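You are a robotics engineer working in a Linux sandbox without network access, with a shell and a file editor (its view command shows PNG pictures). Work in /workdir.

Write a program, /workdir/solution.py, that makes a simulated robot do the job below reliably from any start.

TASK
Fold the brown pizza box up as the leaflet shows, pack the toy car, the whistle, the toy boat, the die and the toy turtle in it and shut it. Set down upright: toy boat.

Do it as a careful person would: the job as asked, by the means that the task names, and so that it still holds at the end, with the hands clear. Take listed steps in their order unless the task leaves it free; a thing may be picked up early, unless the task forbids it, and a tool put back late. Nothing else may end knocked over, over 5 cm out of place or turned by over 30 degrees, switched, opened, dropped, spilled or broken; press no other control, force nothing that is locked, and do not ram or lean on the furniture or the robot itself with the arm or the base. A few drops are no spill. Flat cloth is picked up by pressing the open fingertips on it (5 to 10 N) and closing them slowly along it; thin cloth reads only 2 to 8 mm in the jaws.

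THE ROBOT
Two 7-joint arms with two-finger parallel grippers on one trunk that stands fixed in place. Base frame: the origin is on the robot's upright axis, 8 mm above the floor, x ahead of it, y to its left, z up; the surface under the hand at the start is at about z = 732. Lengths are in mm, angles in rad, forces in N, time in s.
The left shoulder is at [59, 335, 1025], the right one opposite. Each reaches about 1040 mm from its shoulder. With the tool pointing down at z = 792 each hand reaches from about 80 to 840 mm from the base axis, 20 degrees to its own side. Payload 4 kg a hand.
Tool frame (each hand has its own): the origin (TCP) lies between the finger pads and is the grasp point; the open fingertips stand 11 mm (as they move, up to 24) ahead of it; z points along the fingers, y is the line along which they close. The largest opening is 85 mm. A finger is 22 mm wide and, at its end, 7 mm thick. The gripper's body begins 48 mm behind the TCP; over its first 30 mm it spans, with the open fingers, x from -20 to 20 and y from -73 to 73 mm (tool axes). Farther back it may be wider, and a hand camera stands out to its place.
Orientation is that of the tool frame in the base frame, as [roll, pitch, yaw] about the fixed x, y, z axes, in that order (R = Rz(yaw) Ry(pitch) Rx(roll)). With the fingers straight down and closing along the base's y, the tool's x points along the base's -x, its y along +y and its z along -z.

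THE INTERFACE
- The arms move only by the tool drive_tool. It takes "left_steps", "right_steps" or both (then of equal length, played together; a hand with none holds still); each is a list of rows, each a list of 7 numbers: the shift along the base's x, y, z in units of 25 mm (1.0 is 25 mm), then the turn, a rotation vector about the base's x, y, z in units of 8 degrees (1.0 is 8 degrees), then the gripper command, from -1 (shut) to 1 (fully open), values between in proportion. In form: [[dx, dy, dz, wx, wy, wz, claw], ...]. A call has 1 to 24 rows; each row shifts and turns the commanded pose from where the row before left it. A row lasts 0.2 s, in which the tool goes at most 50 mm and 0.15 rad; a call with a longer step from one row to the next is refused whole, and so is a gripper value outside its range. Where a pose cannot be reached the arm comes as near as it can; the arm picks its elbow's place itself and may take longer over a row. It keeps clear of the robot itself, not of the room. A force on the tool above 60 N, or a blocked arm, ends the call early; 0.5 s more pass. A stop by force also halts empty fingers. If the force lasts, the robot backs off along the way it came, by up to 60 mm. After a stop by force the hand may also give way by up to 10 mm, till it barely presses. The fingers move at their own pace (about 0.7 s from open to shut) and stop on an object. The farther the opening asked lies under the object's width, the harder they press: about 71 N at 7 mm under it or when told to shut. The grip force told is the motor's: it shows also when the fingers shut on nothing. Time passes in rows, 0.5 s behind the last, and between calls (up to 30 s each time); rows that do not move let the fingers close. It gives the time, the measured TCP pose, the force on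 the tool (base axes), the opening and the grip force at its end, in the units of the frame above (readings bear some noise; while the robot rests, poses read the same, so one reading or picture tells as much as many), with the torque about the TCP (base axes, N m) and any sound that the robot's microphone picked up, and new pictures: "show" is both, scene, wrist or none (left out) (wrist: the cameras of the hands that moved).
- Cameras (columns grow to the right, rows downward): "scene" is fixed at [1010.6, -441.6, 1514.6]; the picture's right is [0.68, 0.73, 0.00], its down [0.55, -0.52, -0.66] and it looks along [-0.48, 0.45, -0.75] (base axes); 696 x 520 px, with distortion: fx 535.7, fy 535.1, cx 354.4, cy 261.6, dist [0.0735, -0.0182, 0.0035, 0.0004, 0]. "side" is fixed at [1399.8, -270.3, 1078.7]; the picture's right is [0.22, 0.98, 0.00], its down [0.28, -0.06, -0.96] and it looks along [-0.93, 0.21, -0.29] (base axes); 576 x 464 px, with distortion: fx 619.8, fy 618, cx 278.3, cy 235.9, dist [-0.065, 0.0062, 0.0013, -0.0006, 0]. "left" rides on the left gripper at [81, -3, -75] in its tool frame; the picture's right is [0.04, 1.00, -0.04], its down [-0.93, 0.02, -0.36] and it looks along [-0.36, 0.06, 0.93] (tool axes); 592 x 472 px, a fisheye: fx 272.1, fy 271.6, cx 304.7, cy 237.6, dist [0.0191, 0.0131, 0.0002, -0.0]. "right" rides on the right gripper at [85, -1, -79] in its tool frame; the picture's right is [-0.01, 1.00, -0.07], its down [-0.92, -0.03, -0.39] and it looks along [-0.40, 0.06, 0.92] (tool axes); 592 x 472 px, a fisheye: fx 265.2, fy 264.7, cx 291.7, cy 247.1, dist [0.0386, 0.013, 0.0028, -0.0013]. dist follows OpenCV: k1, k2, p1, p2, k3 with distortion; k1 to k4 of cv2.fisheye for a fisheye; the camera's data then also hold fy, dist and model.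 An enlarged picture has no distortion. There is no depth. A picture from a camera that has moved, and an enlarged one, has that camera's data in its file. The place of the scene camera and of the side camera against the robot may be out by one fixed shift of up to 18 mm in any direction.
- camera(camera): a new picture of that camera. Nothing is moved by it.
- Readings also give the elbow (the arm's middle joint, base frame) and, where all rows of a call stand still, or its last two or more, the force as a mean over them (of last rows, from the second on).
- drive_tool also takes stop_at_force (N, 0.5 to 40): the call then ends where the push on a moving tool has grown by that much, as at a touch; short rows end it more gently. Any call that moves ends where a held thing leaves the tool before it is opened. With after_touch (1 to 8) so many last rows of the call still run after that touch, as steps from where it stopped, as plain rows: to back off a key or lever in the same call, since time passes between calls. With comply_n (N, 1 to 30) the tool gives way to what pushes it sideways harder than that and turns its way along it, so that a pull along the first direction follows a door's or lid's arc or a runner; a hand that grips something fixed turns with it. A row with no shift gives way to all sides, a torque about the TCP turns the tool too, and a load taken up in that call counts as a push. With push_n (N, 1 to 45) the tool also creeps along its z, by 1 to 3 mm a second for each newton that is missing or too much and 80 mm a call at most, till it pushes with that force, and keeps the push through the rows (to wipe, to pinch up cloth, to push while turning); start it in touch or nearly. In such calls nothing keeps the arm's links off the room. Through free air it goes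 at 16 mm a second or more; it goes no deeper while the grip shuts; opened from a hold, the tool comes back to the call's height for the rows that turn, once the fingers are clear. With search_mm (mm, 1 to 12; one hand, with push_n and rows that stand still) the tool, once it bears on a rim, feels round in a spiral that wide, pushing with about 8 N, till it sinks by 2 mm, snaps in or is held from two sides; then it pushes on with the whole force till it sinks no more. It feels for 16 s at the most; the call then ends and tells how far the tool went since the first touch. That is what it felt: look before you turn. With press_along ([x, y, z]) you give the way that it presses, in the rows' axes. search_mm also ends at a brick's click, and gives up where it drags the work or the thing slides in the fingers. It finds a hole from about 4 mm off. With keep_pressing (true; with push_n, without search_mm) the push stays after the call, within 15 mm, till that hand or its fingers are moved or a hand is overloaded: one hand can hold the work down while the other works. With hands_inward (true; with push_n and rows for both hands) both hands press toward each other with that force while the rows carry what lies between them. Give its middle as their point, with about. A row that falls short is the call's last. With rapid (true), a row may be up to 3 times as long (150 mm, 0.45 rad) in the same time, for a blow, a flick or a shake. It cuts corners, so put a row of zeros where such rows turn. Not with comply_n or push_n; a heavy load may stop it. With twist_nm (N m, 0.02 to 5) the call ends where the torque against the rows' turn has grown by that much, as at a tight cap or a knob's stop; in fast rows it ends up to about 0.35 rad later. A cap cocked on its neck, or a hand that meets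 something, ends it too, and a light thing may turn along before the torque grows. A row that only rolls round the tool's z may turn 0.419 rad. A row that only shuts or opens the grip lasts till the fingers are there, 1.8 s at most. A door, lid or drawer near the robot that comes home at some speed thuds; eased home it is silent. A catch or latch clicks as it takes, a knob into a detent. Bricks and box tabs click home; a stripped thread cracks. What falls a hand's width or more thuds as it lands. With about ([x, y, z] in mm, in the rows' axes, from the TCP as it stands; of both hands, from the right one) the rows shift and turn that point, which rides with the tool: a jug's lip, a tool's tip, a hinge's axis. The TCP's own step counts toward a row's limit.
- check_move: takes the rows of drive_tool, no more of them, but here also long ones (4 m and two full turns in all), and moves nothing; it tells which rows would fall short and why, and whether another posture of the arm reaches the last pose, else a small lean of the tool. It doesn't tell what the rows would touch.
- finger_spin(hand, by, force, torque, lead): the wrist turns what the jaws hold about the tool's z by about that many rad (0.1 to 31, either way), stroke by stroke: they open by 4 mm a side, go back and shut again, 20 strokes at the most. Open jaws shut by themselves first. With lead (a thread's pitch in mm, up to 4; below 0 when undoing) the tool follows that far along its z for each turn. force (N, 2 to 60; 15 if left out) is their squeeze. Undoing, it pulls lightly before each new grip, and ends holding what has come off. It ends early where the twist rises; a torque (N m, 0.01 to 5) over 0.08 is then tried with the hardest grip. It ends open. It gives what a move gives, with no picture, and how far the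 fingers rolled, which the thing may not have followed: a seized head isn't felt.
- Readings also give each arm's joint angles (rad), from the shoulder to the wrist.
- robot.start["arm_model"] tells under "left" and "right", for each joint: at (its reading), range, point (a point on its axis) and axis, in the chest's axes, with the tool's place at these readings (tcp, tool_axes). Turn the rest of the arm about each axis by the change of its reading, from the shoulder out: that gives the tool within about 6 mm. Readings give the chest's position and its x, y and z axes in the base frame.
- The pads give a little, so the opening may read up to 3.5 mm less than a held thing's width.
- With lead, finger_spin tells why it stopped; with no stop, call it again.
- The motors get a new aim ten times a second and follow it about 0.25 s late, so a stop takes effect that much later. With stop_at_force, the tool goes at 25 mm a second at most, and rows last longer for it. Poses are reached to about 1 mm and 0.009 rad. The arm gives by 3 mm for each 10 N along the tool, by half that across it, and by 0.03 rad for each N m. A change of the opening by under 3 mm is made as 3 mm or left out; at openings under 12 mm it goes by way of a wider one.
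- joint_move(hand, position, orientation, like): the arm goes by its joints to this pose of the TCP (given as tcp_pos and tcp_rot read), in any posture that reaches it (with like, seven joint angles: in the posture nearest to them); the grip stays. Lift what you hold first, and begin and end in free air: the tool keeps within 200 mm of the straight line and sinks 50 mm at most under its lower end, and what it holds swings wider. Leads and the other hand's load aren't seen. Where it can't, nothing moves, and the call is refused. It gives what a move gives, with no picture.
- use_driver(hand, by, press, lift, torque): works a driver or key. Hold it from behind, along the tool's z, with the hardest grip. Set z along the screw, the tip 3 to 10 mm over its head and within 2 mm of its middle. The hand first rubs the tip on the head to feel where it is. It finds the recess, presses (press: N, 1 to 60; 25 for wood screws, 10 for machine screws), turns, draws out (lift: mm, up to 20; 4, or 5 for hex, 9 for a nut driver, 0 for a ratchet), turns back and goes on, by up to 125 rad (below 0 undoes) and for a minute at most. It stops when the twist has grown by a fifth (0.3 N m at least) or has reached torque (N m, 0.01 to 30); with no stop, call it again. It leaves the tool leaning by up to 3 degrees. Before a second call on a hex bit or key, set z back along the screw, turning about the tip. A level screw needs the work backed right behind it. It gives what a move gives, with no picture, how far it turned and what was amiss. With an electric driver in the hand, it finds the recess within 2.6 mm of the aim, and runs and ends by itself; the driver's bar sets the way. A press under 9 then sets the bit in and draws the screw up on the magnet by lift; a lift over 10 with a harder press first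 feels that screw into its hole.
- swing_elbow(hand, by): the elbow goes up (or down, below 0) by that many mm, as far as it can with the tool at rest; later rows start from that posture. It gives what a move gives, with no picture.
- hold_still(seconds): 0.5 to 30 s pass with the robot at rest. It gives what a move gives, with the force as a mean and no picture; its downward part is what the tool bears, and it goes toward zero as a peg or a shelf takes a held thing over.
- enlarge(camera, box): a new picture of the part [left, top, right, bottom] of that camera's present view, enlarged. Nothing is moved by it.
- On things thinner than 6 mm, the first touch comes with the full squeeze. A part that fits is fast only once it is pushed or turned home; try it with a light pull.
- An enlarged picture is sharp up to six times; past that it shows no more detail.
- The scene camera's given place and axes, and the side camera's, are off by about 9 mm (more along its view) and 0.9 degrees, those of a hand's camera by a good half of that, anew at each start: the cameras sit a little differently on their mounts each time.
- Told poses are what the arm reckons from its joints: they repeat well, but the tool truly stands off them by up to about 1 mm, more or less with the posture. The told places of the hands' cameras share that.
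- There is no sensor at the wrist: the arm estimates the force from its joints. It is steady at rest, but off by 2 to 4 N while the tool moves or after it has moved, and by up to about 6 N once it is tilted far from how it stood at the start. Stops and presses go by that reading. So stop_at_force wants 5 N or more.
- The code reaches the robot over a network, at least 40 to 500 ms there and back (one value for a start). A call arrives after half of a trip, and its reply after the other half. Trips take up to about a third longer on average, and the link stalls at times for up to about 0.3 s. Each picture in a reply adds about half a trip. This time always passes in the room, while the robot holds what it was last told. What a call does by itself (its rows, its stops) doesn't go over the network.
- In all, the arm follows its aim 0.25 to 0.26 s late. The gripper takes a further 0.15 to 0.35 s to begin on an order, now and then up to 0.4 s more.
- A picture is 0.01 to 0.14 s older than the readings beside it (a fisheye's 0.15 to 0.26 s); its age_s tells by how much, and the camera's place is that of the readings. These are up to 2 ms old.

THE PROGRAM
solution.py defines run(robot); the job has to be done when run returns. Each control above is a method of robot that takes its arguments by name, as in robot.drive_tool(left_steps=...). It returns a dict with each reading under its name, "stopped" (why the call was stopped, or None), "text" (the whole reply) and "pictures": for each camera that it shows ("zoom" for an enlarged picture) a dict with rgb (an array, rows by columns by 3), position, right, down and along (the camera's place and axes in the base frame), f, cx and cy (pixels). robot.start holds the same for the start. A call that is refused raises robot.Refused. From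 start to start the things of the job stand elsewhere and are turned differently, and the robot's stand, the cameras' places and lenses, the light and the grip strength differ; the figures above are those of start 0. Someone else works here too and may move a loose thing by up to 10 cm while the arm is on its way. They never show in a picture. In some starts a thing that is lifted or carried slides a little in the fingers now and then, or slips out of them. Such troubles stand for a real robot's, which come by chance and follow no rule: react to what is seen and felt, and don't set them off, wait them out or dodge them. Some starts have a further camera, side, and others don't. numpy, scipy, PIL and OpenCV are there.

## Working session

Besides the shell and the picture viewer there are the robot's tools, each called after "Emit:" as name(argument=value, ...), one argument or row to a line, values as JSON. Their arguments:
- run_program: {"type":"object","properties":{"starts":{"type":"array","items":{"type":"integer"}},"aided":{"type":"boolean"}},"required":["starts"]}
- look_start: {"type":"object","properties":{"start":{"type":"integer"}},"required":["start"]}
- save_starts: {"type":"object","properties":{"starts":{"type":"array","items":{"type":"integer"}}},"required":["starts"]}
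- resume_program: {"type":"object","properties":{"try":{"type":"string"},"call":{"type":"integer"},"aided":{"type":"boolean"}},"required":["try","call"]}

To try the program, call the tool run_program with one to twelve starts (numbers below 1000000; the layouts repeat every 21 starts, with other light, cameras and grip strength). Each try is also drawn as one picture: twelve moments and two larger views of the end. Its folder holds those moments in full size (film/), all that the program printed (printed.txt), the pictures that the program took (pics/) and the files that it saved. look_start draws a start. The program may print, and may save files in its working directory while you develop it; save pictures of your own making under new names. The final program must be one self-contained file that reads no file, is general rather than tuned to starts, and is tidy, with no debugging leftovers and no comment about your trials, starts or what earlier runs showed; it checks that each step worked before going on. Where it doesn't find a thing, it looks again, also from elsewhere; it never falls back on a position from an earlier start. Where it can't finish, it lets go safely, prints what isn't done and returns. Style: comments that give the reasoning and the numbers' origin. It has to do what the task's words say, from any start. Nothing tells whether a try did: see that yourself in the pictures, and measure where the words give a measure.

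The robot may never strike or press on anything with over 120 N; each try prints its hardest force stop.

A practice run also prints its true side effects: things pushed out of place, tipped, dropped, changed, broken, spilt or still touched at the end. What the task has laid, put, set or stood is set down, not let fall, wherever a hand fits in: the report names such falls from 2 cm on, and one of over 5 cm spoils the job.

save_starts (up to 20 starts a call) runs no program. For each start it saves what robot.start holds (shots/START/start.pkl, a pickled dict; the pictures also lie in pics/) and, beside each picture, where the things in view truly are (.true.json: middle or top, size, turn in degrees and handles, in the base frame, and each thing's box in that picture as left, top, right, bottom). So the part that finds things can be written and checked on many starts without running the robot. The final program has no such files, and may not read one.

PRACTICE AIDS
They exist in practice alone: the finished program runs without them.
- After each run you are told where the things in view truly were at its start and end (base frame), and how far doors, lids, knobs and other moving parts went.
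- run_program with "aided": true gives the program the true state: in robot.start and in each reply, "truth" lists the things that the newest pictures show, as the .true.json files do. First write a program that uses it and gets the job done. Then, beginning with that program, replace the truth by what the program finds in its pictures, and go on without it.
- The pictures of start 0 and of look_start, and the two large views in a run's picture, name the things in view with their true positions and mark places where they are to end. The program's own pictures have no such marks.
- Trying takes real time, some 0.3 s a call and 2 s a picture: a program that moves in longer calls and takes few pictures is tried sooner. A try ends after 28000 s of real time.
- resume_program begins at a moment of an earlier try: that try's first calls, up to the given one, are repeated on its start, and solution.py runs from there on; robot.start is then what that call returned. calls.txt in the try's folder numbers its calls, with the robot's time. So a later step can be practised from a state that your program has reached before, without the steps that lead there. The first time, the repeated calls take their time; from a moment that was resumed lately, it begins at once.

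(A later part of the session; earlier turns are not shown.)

```bash
cd /workdir && awk '/LOOK 2[12][0-9]/{f=1} /TOYS 29/{f=0} f' runs/036_start12/log.txt | cut -c1-260 | sed -e 's/ fr=[0-9]* ri=[0-9]* in=[0-9]*//' -e 's/ s[+-]=[0-9]* fe[+-]=[0-9]*//g' | head -70
```

```text
LOOK 215 369s cpu0 [ 590.1 -146.3  741.7] 108.2 ag[57.] err[-0.9  0.7] 0.2 
  [216] turn_round<fold_flap r [-41.  -79.6  20.9] err [-0.7 -1.5 -1.1] F [-0.3 -0.4  0.5] oF [ 0.  0. -1.] g 36.0 box[591, -147, 744] 108 t0 be+=91 be-=90
  [217] pinch<turn_round r [-40.6 -78.9  20.3] err [-0.2 -0.8 -1.7] F [-0.4  0.7 -0.2] oF [ 0.  0. -1.] g 9.5 box[591, -147, 744] 108 t0 be+=91 be-=90
  [218] turn_round<fold_flap r [-69.3 -49.6  52.5] err [-0.4 -1.  -1.8] F [-0.4  0.8  0.4] oF [ 0.  0. -1.] g 9.5 box[579, -157, 786] 90 t8 be+=91 be-=90
  [219] fold_flap<fold_lid l [126.6 186.6  98.7] err [-1.4  2.   0.2] F [ 0.2 -0.2 -2.9] oF [-1. -1.  1.] g 85.2 box[579, -157, 786] 90 t8 li=-1 fe+=90 be+=91
   plan fold_flap<fold_lid left score 15 rank 4 rows 9 swing 0 cpu 0.6
  [220] fold_flap<fold_lid l [126.9 186.5  38.9] err [-1.1  1.8  0.5] F [ 1.8  0.9 -0.2] oF [ 1.  1. -2.] g 85.2 box[579, -157, 786] 90 t8 li=-1 fe+=90 be+=91
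  [221] fold_flap<fold_lid l [ 98.9 187.1  38.9] err [-1.1  2.4  0.5] F [2.3 0.2 0. ] oF [-1. -0. -2.] g 85.2 box[579, -158, 786] 90 t8 li=-1 fe+=90 be+=91
  [222] fold_flap<fold_lid r [-40.  -76.7  22.2] err [-0.   1.3  0.2] F [-2.8  1.9  5. ] oF [ 2. -1. -4.] g 9.5 box[574, -158, 751] 91 t3 li=4 fe+=90 be+=91 w+=4
  [223] fold_flap<fold_lid l [ 98.6  38.  101.2] err [-1.4  2.   0.5] F [ 0.6  1.6 -1. ] oF [-1.  0.  4.] g 85.2 box[579, -154, 749] 89 t4 be+=91 w+=3
  [224] fold_flap<fold_lid l [ 23.1  83.5 211.2] err [-1.9  2.   0.2] F [ 0.9  0.5 -0.1] oF [-3. -0.  5.] g 2.7 box[579, -155, 749] 90 t4 li=7 fe+=90 w+=2
  [225] pinch<fold_flap l [ 23.2  83.7 211.1] err [-1.8  2.2  0.1] F [ 0.8  0.7 -0.4] oF [-3. -0.  5.] g 2.7 box[579, -155, 749] 90 t4 li=7 fe+=90 w+=2
  [226] fold_flap<fold_lid l [ 25.6 238.8 107.6] err [0.6 2.4 2.5] F [8.  2.5 5. ] oF [-6. -3.  2.] g 3.2 box[581, -161, 748] 90 t3 li=3 fl=125 fe+=90 w+=2
  [228] fold_flap<fold_lid l [ 41.3 177.3 205. ] err [-0.8  1.8  0.8] F [-0.8 -1.  -1.7] oF [-5. -0.  4.] g 50.3 box[579, -158, 748] 90 t3 fl=71 w+=2
LOOK 232 414s cpu5 [ 576.5 -156.5  741.7] 91.1 ag[39.] err[-2.5  1.5] 1.1 ba=38 fl=66/71 
  [233] twist_wing<fold_lid l [127.5 179.5 109.4] err [-0.5  2.1  0.4] F [-0.4 -1.  -0.9] oF [-4. -1.  4.] g 85.2 box[579, -157, 748] 90 t3 fl=71 fe+=90 w+=2
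   plan twist_wing<fold_lid left score 15 rank 3 rows 5 swing 0 cpu 0.3
  [234] twist_wing<fold_lid l [126.2 179.2  50.1] err [-1.8  1.8  1.1] F [-0.1  0.5 -0.7] oF [-1. -1.  4.] g 85.2 box[579, -156, 748] 90 t3 fe+=90 be+=91 w+=2
  [235] twist_wing<fold_lid l [ 98.8 179.5  49.7] err [-1.2  2.1  0.7] F [ 1.9 -1.1 -0.1] oF [-5.  2.  3.] g 85.2 box[578, -157, 748] 90 t3 fe+=90 be+=91 w+=1
  [236] twist_wing<fold_lid l [98.7 37.6 98.8] err [-1.3  1.6  0.8] F [ 0.3  2.1 -0.8] oF [-4.  0.  3.] g 85.2 box[579, -156, 748] 89 t3 be+=91 w+=1
  [237] twist_wing<fold_lid l [ 94.8  83.3 123.8] err [-1.2  1.8  0.3] F [ 0.6 -2.3 -0.7] oF [-1. -1.  4.] g 2.7 box[579, -156, 748] 90 t3 li=8 fe+=90 be+=91 w+=-2
  [238] pinch<twist_wing l [ 94.8  83.4 123.9] err [-1.2  1.9  0.4] F [ 1.  -2.2 -0.7] oF [-1. -0.  4.] g 2.7 box[578, -156, 748] 90 t3 li=8 fe+=90 be+=91 w+=-2
  [240] twist_wing<fold_lid l [ 68.6 129.4 115. ] err [ 0.5  1.4 -0.6] F [ 1.9 -2.4 -1.1] oF [-1.  2.  2.] g 3.6 box[576, -155, 750] 89 t3 li=5 fl=71 fe+=90 w+=115
  [241] twist_wing<fold_lid l [106.5 142.8 159.6] err [-1.1  1.   1.1] F [0.4 0.4 0.2] oF [-2.  2.  6.] g 29.9 box[576, -155, 748] 89 t3 fl=71 w+=56
LOOK 245 447s cpu5 [ 573.6 -153.4  741.7] 90.3 ag[38.] err[-3.4  1.6] 1.3 ba=37 w+=66/56 
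  [246] pinch_wing<fold_lid l [131.7 245.4 108.3] err [-0.6  2.   0. ] F [ 0.8 -0.3  0.7] oF [-1.  1.  6.] g 38.8 box[577, -155, 748] 89 t3 fl=71 w+=56
   plan pinch_wing<fold_lid left score 16 rank 2 rows 11 swing 0 cpu 0.3
  [247] pinch_wing<fold_lid l [ 81.9  84.7 156.6] err [-0.2  1.6  0.4] F [1.1 1.5 2. ] oF [-1.  1.  5.] g 38.8 box[578, -155, 748] 89 t3 li=6 fl=71 fe+=90 w+=56
  [248] pinch_wing<fold_lid l [ 63.8  80.2 154.2] err [0.8 1.2 2. ] F [ 3.9  2.7 -0.5] oF [-2. -1.  7.] g 10.4 box[577, -156, 749] 90 t4 li=6 fl=71 fe+=90 w+=140
  [251] pinch_wing<fold_lid l [131.7 245.4 109.4] err [-0.6  2.   1.1] F [-0.3 -0.1 -0.7] oF [-1.  0.  3.] g 43.5 box[578, -155, 748] 90 t3 fl=71 w+=82
LOOK 255 480s cpu5 [ 575.8 -153.3  741.7] 91.3 ag[39.] err[-2.2  1.7] 1.3 ba=40 w+=84/82 
  [256] hold_front<twist_wing l [ 49.6 -76.1  81.2] err [-0.4  1.9  1.2] F [ 1.4  0.2 -1. ] oF [-1.  1.  3.] g 37.6 box[578, -155, 748] 90 t3 be+=91 be-=91
   plan hold_front<twist_wing left score 19 rank 1 rows 23 swing 0 cpu 0.0
LOOK 260 493s cpu4 [ 575.4 -153.4  741.7] 91.0 ag[38.] err[-2.6  1.6] 1.0 ba=40 
  [261] hold_front<twist_wing l [ 49.3 -76.3  23.4] err [-1.2  1.9  0.9] F [ 0.1 -0.1 -1.3] oF [0. 0. 3.] g 37.6 box[578, -155, 748] 90 t3 be+=91 be-=91
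  [262] pinch<hold_front l [ 50.3 -78.7  23.9] err [-0.3 -0.6  1.4] F [ 0.7 -2.1 -2. ] oF [-2.  3.  4.] g 9.5 box[575, -156, 748] 91 t3 be+=91 be-=91
  [263] draw_back<let_go r [-45.  -79.7  20.6] err [-0.4 -1.2 -1.4] F [-1.3 -0.4  0. ] oF [ 1.  0. -0.] g 25.2 box[573, -158, 747] 91 t3 be+=91 be-=91
  [264] draw_back<let_go r [-74.7 -79.   84.4] err [-0.5 -1.  -1. ] F [-1.3 -0.5  1.6] oF [1. 1. 0.] g 25.2 box[574, -157, 748] 91 t3 be+=91 be-=91
  [266] twist_wing<fold_lid r [-128.6  174.2  110.6] err [-0.6 -0.3 -1.1] F [-3.1 -1.5  0.6] oF [ 3.  1. -1.] g 85.2 box[574, -158, 748] 91 t3 fl=71 fe-=90
   plan twist_wing<fold_lid right score 18 rank 1 rows 27 swing 0 cpu 0.1
  [267] twist_wing<fold_lid r [-128.5  174.6   50.5] err [-0.5  0.1 -1.2] F [-0.4 -0.8 -1.3] oF [ 2.  1. -1.] g 85.2 box[574, -158, 748] 91 t3 li=-1 fe-=90 be-=91
  [268] twist_wing<fold_lid r [-101.   173.9   50.8] err [-1.  -0.7 -0.9] F [-2.7  1.4  1.1] oF [ 4. -2. -1.] g 85.2 box[574, -156, 747] 91 t3 li=-1 fe-=90 be-=91
  [269] twist_wing<fold_lid r [-101.    35.8   96.9] err [-1.  -0.2 -1. ] F [-1.7  0.4 -0.7] oF [ 3. -0. -0.] g 85.2 box[574, -157, 748] 91 t3 li=6 s-=89 be-=91 w-=1
  [270] twist_wing<fold_lid r [-96.9  81.5 122.2] err [-0.9  0.  -1.3] F [-1.4  1.9 -1.7] oF [ 3. -3.  0.] g 2.7 box[575, -158, 748] 92 t3 li=1 fl=71 fe-=90
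  [271] pinch<twist_wing r [-97.   81.7 122.1] err [-1.   0.2 -1.4] F [-1.7  2.  -1.7] oF [ 3. -3.  1.] g 2.7 box[575, -158, 748] 92 t3 li=1 fl=71 fe-=90
  [273] twist_wing<fold_lid r [-71.1 128.5 114.5] err [-3.   0.5 -1.1] F [-7.1  2.2  1.3] oF [ 5. -2.  0.] g 3.2 box[574, -154, 747] 90 t1 li=-4 fl=71 be-=91 w-=117
  [274] twist_wing<fold_lid r [-108.9  141.9  157.3] err [-1.2  0.  -1.2] F [ 1.4 -0.3  0.7] oF [-0.  1. -0.] g 29.9 box[574, -158, 747] 91 t2 fl=70 fe-=90 w-=59
LOOK 278 538s cpu4 [ 569.5 -157.6  741.7] 92.3 ag[36. 38.] err[-4.5  0.4] 1.3 ba=40 w-=58/59 
  [279] pinch_wing<fold_lid r [-133.   237.8  116.4] err [-0.8  0.7 -1.3] F [ 0.2 -0.2  0.6] oF [ 1. -1. -0.] g 38.8 box[574, -158, 747] 91 t2 fl=70 be+=91 fe-=90 w-=59
   plan pinch_wing<fold_lid right score 14 rank 3 rows 17 swing 0 cpu 0.3
  [280] pinch_wing<fold_lid r [-82.9  83.9 154.7] err [-0.7  0.8 -1.5] F [-2.7  0.5 -0.6] oF [ 1. -0. -0.] g 38.8 box[574, -158, 747] 91 t2 li=6 fl=70 fe-=90 w-=59
  [281] pinch_wing<fold_lid r [-66.9  79.3 151.5] err [-4.   0.3 -0.7] F [-5.7  1.2 -0.2] oF [ 6. -2. -0.] g 9.5 box[574, -153, 747] 90 t1 li=5 fl=70 fe-=90 w-=156
  [284] pinch_wing<fold_lid r [-133.7  237.7  116.3] err [-1.5  0.6 -1.3] F [-0.9 -0.1  1.1] oF [ 3. -0. -0.] g 43.5 box[574, -158, 747] 91 t2 fl=70 be+=91 fe-=90 w-=92
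LOOK 288 571s cpu5 [ 569.6 -157.1  741.7] 92.4 ag[44.] err[-4.4  0.9] 1.4 ba=43 w-=88/92 
  [289] draw_back<let_go l [ 51.6 -82.7  22.2] err [-0.4  2.5 -0.3] F [ 1.5  1.  -0.2] oF [-1. -0.  1.] g 26.0 box[574, -158, 744] 91 t0 fl=70 be+=91 fe-=90 w-=92
  [290] draw_back<let_go l [ 81.4 -83.6  86.5] err [-0.2  2.2  0.5] F [ 0.6 -0.2  0.5] oF [-1. -0.  1.] g 26.0 box[574, -158, 744] 91 t0 fl=70 fe-=90 w-=92
```

```bash
cd /workdir && awk '/LOOK 45[0-9]/{f=1} f' runs/036_start12/log.txt | cut -c1-290 | head -32; for r in 033_start2 034_start0 034_start14; do echo $r; grep -E "pinch_wing|tuck_lid" runs/$r/log.txt | grep -v plan | cut -c1-260 | sed -e 's/ fr=[0-9]* ri=[0-9]* in=[0-9]*//' -e 's/ s[+-]=[0-9]* fe[+-]=[0-9]*//g' -e 's/oF \[[^]]*\]//'; done
```

```text
LOOK 451 794s cpu1 [ 574.  -157.8  741.7] 91.4 ag[56.] err[0.  0.2] 0.4 ba=38/38 
TOYS 455 798s cpu1  rtle[ 606. -199.] 272 err[-0.  2.] 2 t0 s0.82 
   packed toy turtle [64.1 53. ] 
  [456] hover<park r [-328.   131.9  249.1] err [-1.2 -0.2 -0.9] F [-0.7 -1.   0. ] oF [2. 0. 1.] g 0.0 box[574, -158, 744] 91 t0 fl=70 w+=82 s-=89 be-=90 w-=92
   plan hover<park right score 18 rank 1 rows 24 swing 0 cpu 0.1
  [457] hold_front<tuck_lid l [ 51.1 -76.3  80.4] err [-0.9  1.7  0.4] F [ 1.1  1.  -1.6] oF [-1.  2.  0.] g 36.4 box[574, -158, 744] 91 t0 fr=89 ri=80 in=99 ba=38 s+=89 fe+=90 be+=91 s-=89 fe-=90
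   plan hold_front<tuck_lid left score 20 rank 1 rows 12 swing 0 cpu 0.0
LOOK 461 810s cpu1 [ 573.5 -158.   741.7] 91.2 ag[53.] err[-0.5 -0. ] 0.2 ba=38/38 
  [462] hold_front<tuck_lid l [ 51.9 -76.3  30.4] err [-0.6  2.   0.4] F [ 0.4  0.1 -0.5] oF [-1.  1. -0.] g 36.4 box[574, -158, 744] 91 t0 fr=89 ri=80 in=99 ba=38 s+=89 fe+=90 be+=91 s-=89 fe-=90
  [463] pinch<hold_front l [ 51.8 -77.4  29.9] err [-0.7  1.  -0.1] F [0.  0.3 1.8] oF [-1.  1. -0.] g 9.5 box[573, -158, 744] 91 t0 fr=90 ri=80 in=101 ba=38 s+=89 fe+=90 be+=91 s-=89 fe-=90
LOOK 467 817s cpu2 [ 570.8 -157.6  741.7] 91.5 ag[52.] err[-1.2  0.4] 0.5 ba=38/38 
  [470] tuck_lid<shut r [-120.2  209.9   87.2] err [-0.2  0.2 -0. ] F [-0.8 -0.7  1.2] oF [ 0. -0.  1.] g 0.0 box[572, -158, 744] 91 t0 fr=90 ri=80 in=101 fl=70 s+=89 fe+=90 fe-=90 w-=92
   plan tuck_lid<shut right score 15 rank 3 rows 7 swing 2 cpu 0.5
  [471] tuck_lid<shut r [-70.4  46.8 127.6] err [-0.4  0.2 -0.8] F [-3.   0.5 -0.3] oF [ 2. -1.  0.] g 0.0 box[573, -158, 744] 92 t1 fr=90 ri=80 in=101 li=26 fl=70 s+=89 fe+=90 w+=82 w-=92
  [473] tuck_lid<shut r [ -0.8 -26.2 114.3] err [-1.1  5.  12.3] F [-3.6 14.5 21.9] oF [  9. -12.  -1.] g 74.5 box[587, -152, 744] 95 t0 fr=91 ri=73 in=107 li=45 fl=70 s+=88 fe+=90 w+=73 w-=92
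  [474] draw_back<let_go l [ 57.  -84.4  30. ] err [ 5.4 -3.1  0. ] F [ 8.7 -7.2 -2.3] oF [-4. 15. 22.] g 25.2 box[587, -152, 744] 95 t0 fr=90 ri=72 in=106 li=44 fl=70 s+=88 fe+=90 w+=73 w-=92
  [475] draw_back<let_go l [ 95.8 -79.2  83.8] err [-0.8  2.2  0.2] F [-0.  -0.2 -0.5] oF [-4.  7. 21.] g 25.2 box[590, -149, 744] 98 t0 fr=90 ri=72 in=106 li=45 fl=70 s+=88 fe+=90 w+=73 w-=92
   ! stopped in row 6 (right hand): the force on the tool passed its limit at 62 N (the readings are from after the stop); the commanded pose is now the measured one
  [476] tuck_lid<shut r [  2.6 -37.2 114.5] err [-0.2  0.   0.6] F [-2.5  1.9  8.7] oF [ 1.  0. -1.] g 73.3 box[594, -147, 746] 97 t2 ri=72 in=106 li=45 fl=70 s+=87 fe+=90 w+=74 s-=88 w-=92
RETRY tuck_lid () the right hand was stopped: stopped in row 6 (right hand): the force on the tool passed its limit at 62 N (the readings are from after the stop); the commanded pose is now the measured one tuck_lid:1887 > follow:455
  [477] draw_back<clear_hands l [140.8 -79.7 138.1] err [ 0.3 -0.1  0.9] F [ 1.1  0.3 -1.3] oF [-5.  4.  8.] g 25.2 box[594, -147, 747] 97 t2 fr=90 ri=72 in=106 li=45 fl=70 w+=74 s-=88 fe-=90 w-=92
  [478] hover<park l [364.9 160.8 320.4] err [ 0.5 -0.5  0.4] F [ 0.2 -0.3 -0.4] oF [-2.  1.  9.] g 0.0 box[595, -147, 747] 97 t2 fr=90 ri=72 in=106 li=45 fl=70 w+=74 s-=88 fe-=90 w-=92
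   plan hover<park left score 20 rank 1 rows 10 swing 0 cpu 0.0
  [479] hover<park r [-325.8  129.8  243.2] err [ 0.9  0.3 -6.8] F [-1.3  1.7 -0.7] oF [ 0. -1.  0.] g 0.0 box[595, -147, 744] 97 t0 li=22 fl=70 w+=74 s-=88 be-=91 w-=92
   plan hover<park right score 20 rank 1 rows 10 swing 0 cpu 0.0
LOOK 483 857s cpu5 [ 594.4 -144.9  741.7] 95.7 ag[27. 51.] err[-0.6  2.1] -1.3 ba=45 li=18/22 
  [484] hover<park r [-313.8  176.9  243.9] err [ 0.3  0.6 -6.1] F [-1.6 -0.3  1.5] oF [ 0. -1.  0.] g 0.0 box[595, -147, 744] 97 t0 ba=44 li=22 fl=70 w+=74 s-=88 be-=91 w-=92
   plan hover<park right score 20 rank 1 rows 1 swing 0 cpu 0.0
  [485] hold_front<tuck_lid l [ 51.8 -78.4  80. ] err [-0.2 -0.4  0. ] F [ 1.   0.  -0.4] oF [-1.  1. -1.] g 36.0 box[595, -147, 744] 97 t0 fr=90 ri=72 in=106 ba=44 s+=88 fe+=90 be+=91 s-=88 fe-=90
   plan hold_front<tuck_lid left score 20 rank 1 rows 12 swing 0 cpu 0.0
LOOK 489 869s cpu4 [ 592.3 -145.5  741.7] 96.6 ag[50.] err[-2.7  1.5] -0.4 ba=44/44 
  [490] hold_front<tuck_lid l [ 51.6 -82.3  31.1] err [ 0.6 -1.3  1.1] F [ 1.5  0.3 -0.2] oF [-1.  1. -1.] g 36.0 box[595, -147, 744] 97 t0 fr=90 ri=72 in=106 ba=44 s+=88 fe+=90 be+=91 s-=88 fe-=90
033_start2
  [172] pinch_wing<fold_lid l [133.2 229.1 127.6] err [ 0.9  0.2 -0.7] F [ 0.  -1.3  0.7]  g 38.9 box[588, -81, 739] 90 t0 fl=67 w+=58
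  [173] pinch_wing<fold_lid l [ 82.9  83.4 156.2] err [ 0.7  0.3 -0. ] F [-0.2  0.6  0.8]  g 38.9 box[588, -82, 740] 91 t0 li=6 fl=67 fe+=90 w+=58
  [174] pinch_wing<fold_lid l [ 66.   78.2 153.2] err [ 3.  -0.8  1. ] F [6.1 1.6 3.1]  g 10.9 box[588, -85, 740] 92 t1 li=5 fl=67 fe+=90 w+=147
  [177] pinch_wing<fold_lid l [133.2 228.7 128.3] err [ 0.9 -0.1 -0. ] F [0.3 0.7 0.9]  g 41.9 box[588, -81, 739] 90 t0 fl=67 w+=87
  [202] pinch_wing<fold_lid r [-134.1  227.6  129. ] err [-1.8 -1.2  0.7] F [-1.4 -0.5  0.7]  g 38.9 box[587, -81, 739] 90 t0 fl=67 be+=89 fe-=90 w-=58
  [203] pinch_wing<fold_lid r [-83.6  82.3 156.8] err [-1.4 -0.8  0.6] F [-1.3 -1.6  0.2]  g 38.9 box[587, -81, 739] 90 t0 li=6 fl=67 fe-=90 w-=58
  [204] pinch_wing<fold_lid r [-66.2  77.9 153.7] err [-3.2 -1.2  1.5] F [-3.   1.6  1.9]  g 9.6 box[588, -78, 739] 89 t0 li=5 fl=67 fe-=90 w-=157
  [207] pinch_wing<fold_lid r [-133.9  227.8  129. ] err [-1.6 -1.   0.7] F [ 0.2 -0.8  0.9]  g 41.9 box[587, -81, 739] 90 t0 fl=67 be+=89 fe-=90 w-=92
034_start0
  [166] pinch_wing<fold_lid l [132.3 227.4 129.3] err [ 0.  -1.5  1. ] F [-0.4 -0.3  0.4]  g 38.9 box[580, -135, 734] 90 t0 fl=70 w+=58
  [167] pinch_wing<fold_lid l [ 82.4  81.3 156.8] err [ 0.2 -1.8  0.6] F [-1.8  0.8  0.8]  g 38.9 box[580, -135, 735] 90 t1 li=6 fl=70 fe+=90 w+=58
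  [168] pinch_wing<fold_lid l [ 64.2  77.7 153.6] err [ 1.2 -1.3  1.4] F [ 4.1  2.8 -1.6]  g 9.2 box[580, -138, 736] 91 t1 li=5 fl=70 fe+=90 w+=159
  [171] pinch_wing<fold_lid l [132.4 227.5 129.3] err [ 0.1 -1.4  1. ] F [ 0.  -0.2 -0.4]  g 41.9 box[580, -135, 735] 90 t1 fl=70 w+=94
  [197] pinch_wing<fold_lid r [-133.5  229.8  129.1] err [-1.2  1.   0.8] F [-1.  -0.4  0.2]  g 38.9 box[579, -134, 734] 90 t0 fl=70 be+=90 fe-=90 w-=58
  [198] pinch_wing<fold_lid r [-83.5  84.3 156.6] err [-1.3  1.2  0.4] F [0.9 0.8 0.2]  g 38.9 box[579, -135, 734] 90 t0 li=6 fl=70 fe-=90 w-=58
  [199] pinch_wing<fold_lid r [-66.2  79.9 153.9] err [-3.2  0.9  1.7] F [-5.2  0.6  1.3]  g 10.4 box[579, -130, 734] 89 t0 li=4 fl=70 fe-=90 w-=154
  [202] pinch_wing<fold_lid r [-132.8  230.3  129. ] err [-0.5  1.4  0.7] F [ 0.1  0.  -0.3]  g 41.9 box[578, -134, 734] 90 t0 fl=70 be+=90 fe-=90 w-=91
034_start14
  [174] pinch_wing<fold_lid l [133.9 227.6 127.9] err [ 1.6 -1.2 -0.4] F [-0.7  0.3  1.2]  g 38.9 box[579, -141, 735] 90 t1 fl=70 w+=59
  [175] pinch_wing<fold_lid l [ 83.5  81.8 155.6] err [ 1.4 -1.3 -0.6] F [-0.4  4.1  0.5]  g 38.9 box[579, -141, 736] 90 t1 li=6 fl=70 fe+=90 w+=59
  [176] pinch_wing<fold_lid l [ 66.2  77.5 153.2] err [ 3.2 -1.5  1. ] F [6.1 4.1 2.1]  g 7.6 box[579, -145, 737] 91 t0 li=6 fl=70 fe+=90 w+=164
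  [179] pinch_wing<fold_lid l [134.1 228.4 128.1] err [ 1.8 -0.5 -0.2] F [-0.5  0.2 -1. ]  g 43.6 box[579, -141, 735] 90 t1 fl=70 w+=97
  [205] pinch_wing<fold_lid r [-132.   227.7  129.3] err [ 0.3 -1.1  1. ] F [-1.1  0.4 -1.2]  g 38.9 box[578, -141, 734] 90 t1 fl=70 be+=89 fe-=90 w-=57
  [206] pinch_wing<fold_lid r [-82.4  82.6 156.8] err [-0.2 -0.5  0.6] F [-0.2  1.2  1. ]  g 38.9 box[579, -141, 735] 90 t1 li=6 fl=70 fe-=90 w-=57
  [207] pinch_wing<fold_lid r [-66.8  77.8 153.9] err [-3.9 -1.2  1.7] F [-5.9  1.9  0.6]  g 8.2 box[578, -137, 735] 88 t2 li=6 fl=70 fe-=90 w-=143
  [210] pinch_wing<fold_lid r [-132.3  227.6  129.3] err [-0.  -1.2  1. ] F [-1.   0.8  0.3]  g 43.2 box[578, -141, 735] 90 t1 fl=70 be+=89 fe-=90 w-=84
```

```bash
cd /workdir && for r in 033_start2 034_start0 034_start14; do echo $r; tail -22 runs/$r/log.txt | grep -v plan | cut -c1-260 | sed -e 's/ fr=[0-9]* ri=[0-9]* in=[0-9]*//' -e 's/ s[+-]=[0-9]* fe[+-]=[0-9]*//g' | tail -16; done; grep -h '   !' runs/03[3-6]*/log.txt | cut -c1-200 | sort | uniq -c | sort -rn | head -12
```

```text
033_start2
  [307] shut_lid r [ -0.  -31.1 102.8] err [-0.3  0.   0.9] F [0.5 1.8 3.8] oF [ 1. -2.  3.] g 71.6 box[588, -80, 739] 91 t0 li=58 fl=78 w+=92 w-=92
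  [307] let_go<shut_lid l [ 52.5 -79.6  29.5] err [ 1.5 -0.6 -0.5] F [ 1.4 -1.9  2.6] oF [0. 2. 4.] g 9.6 box[588, -80, 739] 91 t0 li=58 fl=78 w+=92 w-=92
  [308] draw_back<let_go l [ 53.1 -78.6  29.6] err [ 2.1  0.4 -0.4] F [2.1 0.4 2.3] oF [-1. -1.  3.] g 22.4 box[588, -81, 739] 93 t0 li=58 fl=77 w+=94 w-=92
  [309] draw_back<let_go l [ 97.1 -79.   84.3] err [ 1.1 -0.   0.7] F [-0.3  0.4  0.7] oF [ 1. -1.  3.] g 22.1 box[588, -80, 739] 93 t0 li=58 fl=77 w+=87 w-=92
  [310] shut_lid r [ -0.1 -41.2  77.9] err [-0.4 -0.2  0.7] F [-0.3 -0.8  4.2] oF [-1.  0.  1.] g 71.3 box[586, -81, 739] 93 t0 li=70 fl=75 fe+=90 w+=87 fe-=90 w-=92
  [312] back_up<shut_lid l [110.9 170.5 110.2] err [0.9 0.5 0.2] F [-1.7 -1.4  0.4] oF [-0. -1.  4.] g 70.3 box[586, -81, 739] 93 t0 li=71 fl=74 fe+=90 w+=87 fe-=90 w-=92
  [313] back_up<shut_lid l [  0.7 112.2  19.7] err [ 0.7  0.2 -0.3] F [-0.7 -0.6  1. ] oF [-0. -1.  4.] g 70.3 box[586, -81, 739] 93 t0 ba=91 li=71 fl=74 be+=90 be-=90 w-=92
  [314] back_up<shut_lid l [ 0.7 94.  19.7] err [ 0.7  1.  -0.3] F [-0.4  0.6  1. ] oF [-0. -2.  4.] g 70.3 box[587, -81, 739] 93 t0 ba=90 li=71 fl=74 be+=90 be-=90 w-=92
  [315] shut_lid r [ -1.1 -40.1  57.2] err [-1.5 -1.3  0.8] F [ 0.  -3.4  3.2] oF [ 1.  2. -1.] g 58.7 box[589, -81, 739] 92 t0 ba=86 li=84 fl=106 be+=89 fe-=90 be-=89
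  [316] shut_lid r [ -0.4 -51.8  45.7] err [-0.8 -0.3  0.7] F [ 1.  -0.6  4.8] oF [-1. -1.  0.] g 82.5 box[591, -81, 739] 92 t0 ba=87 li=94 fl=86 be+=89 fe-=90 be-=90
  [317] shut_lid r [  0.2 -51.8 105.6] err [-0.2 -0.2  0.6] F [0.6 0.4 1.8] oF [-1. -1.  0.] g 82.5 box[591, -81, 739] 92 t0 ba=87 li=94 fl=86 be+=89 fe-=90 be-=89
  [318] shut_lid l [  0.9 113.   20.3] err [ 0.9 -0.   0.3] F [-0.9 -1.5  0.4] oF [1. 0. 2.] g 70.3 box[591, -81, 739] 92 t0 ba=87 li=94 fl=86 be+=89 fe-=90 be-=89
  [319] shut_lid l [  1.1 113.6  90.1] err [1.1 0.6 0.1] F [-1.1 -1.5  0. ] oF [0. 0. 2.] g 70.3 box[591, -81, 739] 92 t0 ba=87 li=94 fl=86 be+=89 fe-=90 be-=89
  [321] hover<park l [360.8 187.  319.9] err [ 0.8  1.  -0.1] F [ 0.1 -0.9  0.4] oF [0. 0. 2.] g 0.0 box[591, -81, 739] 92 t0 li=94 fl=86 fe+=90 w-=92
  [322] hover<park r [-329.3  135.4  250.6] err [ 0.7 -0.6  0.6] F [-1.3 -0.7  1.8] oF [-0. -0.  1.] g 0.0 box[591, -81, 739] 92 t0 ba=87 li=94 be-=89 w-=92
LOOK 326 607s box[591, -81, 739] 92 t0 ba=87 li=94 be-=89 w-=92
034_start0
  [304] shut_lid r [ -0.4 -31.2 103. ] err [-0.8  0.   1.1] F [-0.4 -0.2  0. ] oF [ 0. -2. -2.] g 72.0 box[578, -134, 734] 90 t0 li=58 fl=76 w+=94 w-=91
  [304] let_go<shut_lid l [ 52.  -80.   30.1] err [ 0.  -0.   0.1] F [ 0.2 -1.7 -1.6] oF [-0. -0.  0.] g 9.5 box[578, -134, 734] 90 t0 li=58 fl=76 w+=94 w-=91
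  [305] draw_back<let_go l [ 52.3 -79.9  30.1] err [0.3 0.1 0.1] F [ 1.1 -0.7 -2. ] oF [-1. -2.  0.] g 22.0 box[578, -135, 734] 91 t0 li=58 fl=75 w+=96 w-=91
  [306] draw_back<let_go l [ 97.9 -79.7  82.9] err [ 0.9  0.3 -0.7] F [-0.8  2.  -2.3] oF [-1. -2.  0.] g 22.0 box[578, -134, 734] 91 t0 li=58 fl=75 w+=94 w-=91
  [307] shut_lid r [ -0.5 -41.6  78. ] err [-0.8 -0.5  0.8] F [ 0.1 -0.1  1.5] oF [ 0.  1. -2.] g 72.0 box[577, -134, 734] 91 t0 li=70 fl=74 fe+=90 w+=94 fe-=90 w-=91
  [309] back_up<shut_lid l [109.7 170.6 109.6] err [-0.3  0.6 -0.4] F [ 0.  -2.2 -0.7] oF [1. 0. 1.] g 70.7 box[577, -134, 734] 91 t0 li=70 fl=74 fe+=90 w+=94 fe-=90 w-=91
  [310] back_up<shut_lid l [ -0.3 112.1  19.9] err [-0.3  0.1 -0.1] F [-2.2 -0.1 -0.5] oF [1. 0. 1.] g 70.7 box[577, -134, 734] 91 t0 ba=91 li=70 fl=74 be+=90 be-=90 w-=91
  [311] back_up<shut_lid l [-0.3 93.6 19.9] err [-0.3  0.6 -0.1] F [-1.  -0.5 -0.3] oF [1. 0. 1.] g 70.7 box[577, -134, 734] 91 t0 ba=91 li=70 fl=74 be+=90 be-=90 w-=91
  [312] shut_lid r [ -0.6 -39.6  56.9] err [-0.9 -0.9  0.5] F [-1.8 -2.2  2.1] oF [1. 2. 0.] g 58.3 box[578, -134, 734] 90 t0 ba=86 li=85 fl=102 be+=89 fe-=90 be-=89
  [313] shut_lid r [ -0.2 -51.4  45.6] err [-0.5  0.1  0.6] F [-0.6  0.9  1.2] oF [-1.  1.  1.] g 82.4 box[581, -134, 734] 91 t0 ba=87 li=94 fl=86 be+=89 fe-=90 be-=89
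  [314] shut_lid r [  0.1 -52.3 106.4] err [-0.3 -0.7  1.4] F [-1.1 -1.5 -0.6] oF [-1.  1.  1.] g 82.4 box[581, -134, 734] 91 t0 ba=87 li=94 fl=86 be+=89 fe-=90 be-=89
  [315] shut_lid l [ -0.2 112.6  20.5] err [-0.2 -0.4  0.5] F [-1.2 -0.9  1.1] oF [-1. -1. -1.] g 70.7 box[581, -134, 734] 91 t0 ba=87 li=94 fl=86 be+=89 fe-=90 be-=89
  [316] shut_lid l [  0.  113.6  90.1] err [0.  0.6 0.1] F [ 0.1 -1.4 -1.1] oF [-1. -1. -1.] g 70.7 box[581, -134, 734] 91 t0 ba=87 li=94 fl=86 be+=89 fe-=90 be-=89
  [318] hover<park l [359.7 177.  320.2] err [-0.3  0.   0.2] F [-0.9 -0.2  0.5] oF [-0. -1. -1.] g 0.0 box[581, -134, 734] 91 t0 li=94 fl=86 fe+=90 w-=91
  [319] hover<park r [-329.8  126.7  250.4] err [ 0.2 -0.3  0.4] F [ 0.8  0.1 -0.6] oF [-0.  0.  2.] g 0.0 box[581, -134, 734] 91 t0 ba=87 li=94 be-=89 w-=91
LOOK 323 695s box[581, -134, 734] 91 t0 ba=87 li=94 be-=89 w-=91
034_start14
  [306] shut_lid r [ -0.2 -31.1 103.1] err [-0.6  0.1  1.1] F [ 0.7 -1.2 -1.4] oF [-1.  1.  2.] g 71.9 box[578, -142, 732] 90 t0 li=58 fl=73 w+=97 w-=87
  [306] let_go<shut_lid l [ 52.7 -78.5  31.2] err [ 0.7 -0.5  1.2] F [-0.9  1.4  1.6] oF [ 1. -1. -1.] g 9.6 box[578, -142, 732] 90 t0 li=58 fl=73 w+=97 w-=87
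  [307] draw_back<let_go l [ 53.8 -77.9  31.6] err [1.8 0.1 1.6] F [-0.3  1.3  1.2] oF [ 1. -1. -2.] g 22.1 box[578, -141, 732] 90 t0 li=58 fl=73 w+=97 w-=87
  [308] draw_back<let_go l [ 98.4 -78.1  84.7] err [ 1.4 -0.1  1. ] F [-1.4  2.1 -0.2] oF [ 1. -1. -2.] g 22.1 box[578, -141, 732] 90 t0 li=58 fl=73 w+=97 w-=87
  [309] shut_lid r [ -0.9 -40.9  77.8] err [-1.2  0.1  0.6] F [-0.6 -1.   0.9] oF [-1.  3.  0.] g 71.9 box[579, -141, 732] 90 t0 li=70 fl=75 fe+=90 w+=97 fe-=90 w-=87
  [311] back_up<shut_lid l [111.  169.6 110.9] err [ 1.  -0.4  0.9] F [-0.4  0.9 -0.3] oF [ 0. -1.  1.] g 70.3 box[579, -141, 732] 90 t0 li=70 fl=74 fe+=90 w+=97 fe-=90 w-=87
  [312] back_up<shut_lid l [  0.9 111.6  20.6] err [ 0.9 -0.4  0.6] F [0.3 2.3 0.3] oF [ 1. -1.  0.] g 70.3 box[579, -141, 732] 90 t0 ba=90 li=70 fl=74 be+=90 be-=90 w-=87
  [313] back_up<shut_lid l [ 1.  92.6 20.9] err [ 1.  -0.4  0.9] F [-0.1  3.8 -0.4] oF [ 1. -1.  0.] g 70.3 box[579, -141, 732] 90 t0 ba=90 li=70 fl=74 be+=90 be-=90 w-=87
  [314] shut_lid r [ -0.2 -39.5  56.6] err [-0.6 -0.7  0.2] F [ 0.5 -3.3  2.1] oF [-0.  5. -1.] g 59.1 box[579, -141, 732] 90 t0 ba=86 li=85 fl=104 be+=89 fe-=90 be-=89
  [315] shut_lid r [ -0.6 -52.2  46.6] err [-1.  -0.6  1.6] F [-0.   0.1  1.8] oF [-0.  3. -2.] g 82.5 box[583, -140, 732] 90 t0 ba=87 li=93 fl=86 be+=90 fe-=90 be-=89
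  [316] shut_lid r [ -0.2 -51.8 106. ] err [-0.5 -0.2  1. ] F [ 2.  -0.8 -1.5] oF [-0.  3. -2.] g 82.5 box[583, -140, 732] 90 t0 ba=87 li=94 fl=86 be+=90 fe-=90 be-=89
  [317] shut_lid l [  1.  112.6  20. ] err [ 1.  -0.4 -0. ] F [0.2 0.4 1.4] oF [ 2. -1. -1.] g 70.3 box[583, -140, 732] 90 t0 ba=87 li=94 fl=86 be+=90 fe-=90 be-=89
  [318] shut_lid l [  1.8 112.5  90.7] err [ 1.8 -0.5  0.7] F [-0.7  0.5 -2. ] oF [ 2. -1. -1.] g 70.3 box[583, -140, 732] 90 t0 ba=87 li=94 fl=86 be+=90 fe-=90 be-=89
  [320] hover<park l [361.  176.8 320.3] err [ 1.  -1.2  0.3] F [-1.4  1.2 -0.4] oF [ 2. -0. -0.] g 0.0 box[583, -140, 732] 90 t0 li=94 fl=86 fe+=90 w-=87
  [321] hover<park r [-329.4  127.4  250.5] err [ 0.6 -0.6  0.5] F [-1.  -0.5 -0.4] oF [-1.  2. -1.] g 0.0 box[583, -140, 732] 90 t0 ba=87 li=94 be-=89 w-=87
LOOK 325 725s box[583, -140, 732] 90 t0 ba=87 li=94 be-=89 w-=87
      4    ! stopped in row 7 (right hand): the force on the tool changed by as much as was asked; the commanded pose now lies on the row's line, as far along as the tool got
      4    ! heard: click, click
      2    ! stopped in row 1 (right hand): the held thing left the tool; the commanded pose is now the measured one
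      1    ! stopped in row 8 (right hand): the force on the tool changed by as much as was asked; the commanded pose now lies on the row's line, as far along as the tool got
      1    ! stopped in row 6 (right hand): the force on the tool passed its limit at 62 N (the readings are from after the stop); the commanded pose is now the measured one
      1    ! stopped in row 4 (right hand): the held thing left the tool; the commanded pose is now the measured one
      1    ! stopped in row 3 (right hand): the held thing left the tool; the commanded pose is now the measured one
      1    ! stopped in row 16 (right hand): the held thing left the tool; the commanded pose is now the measured one
```

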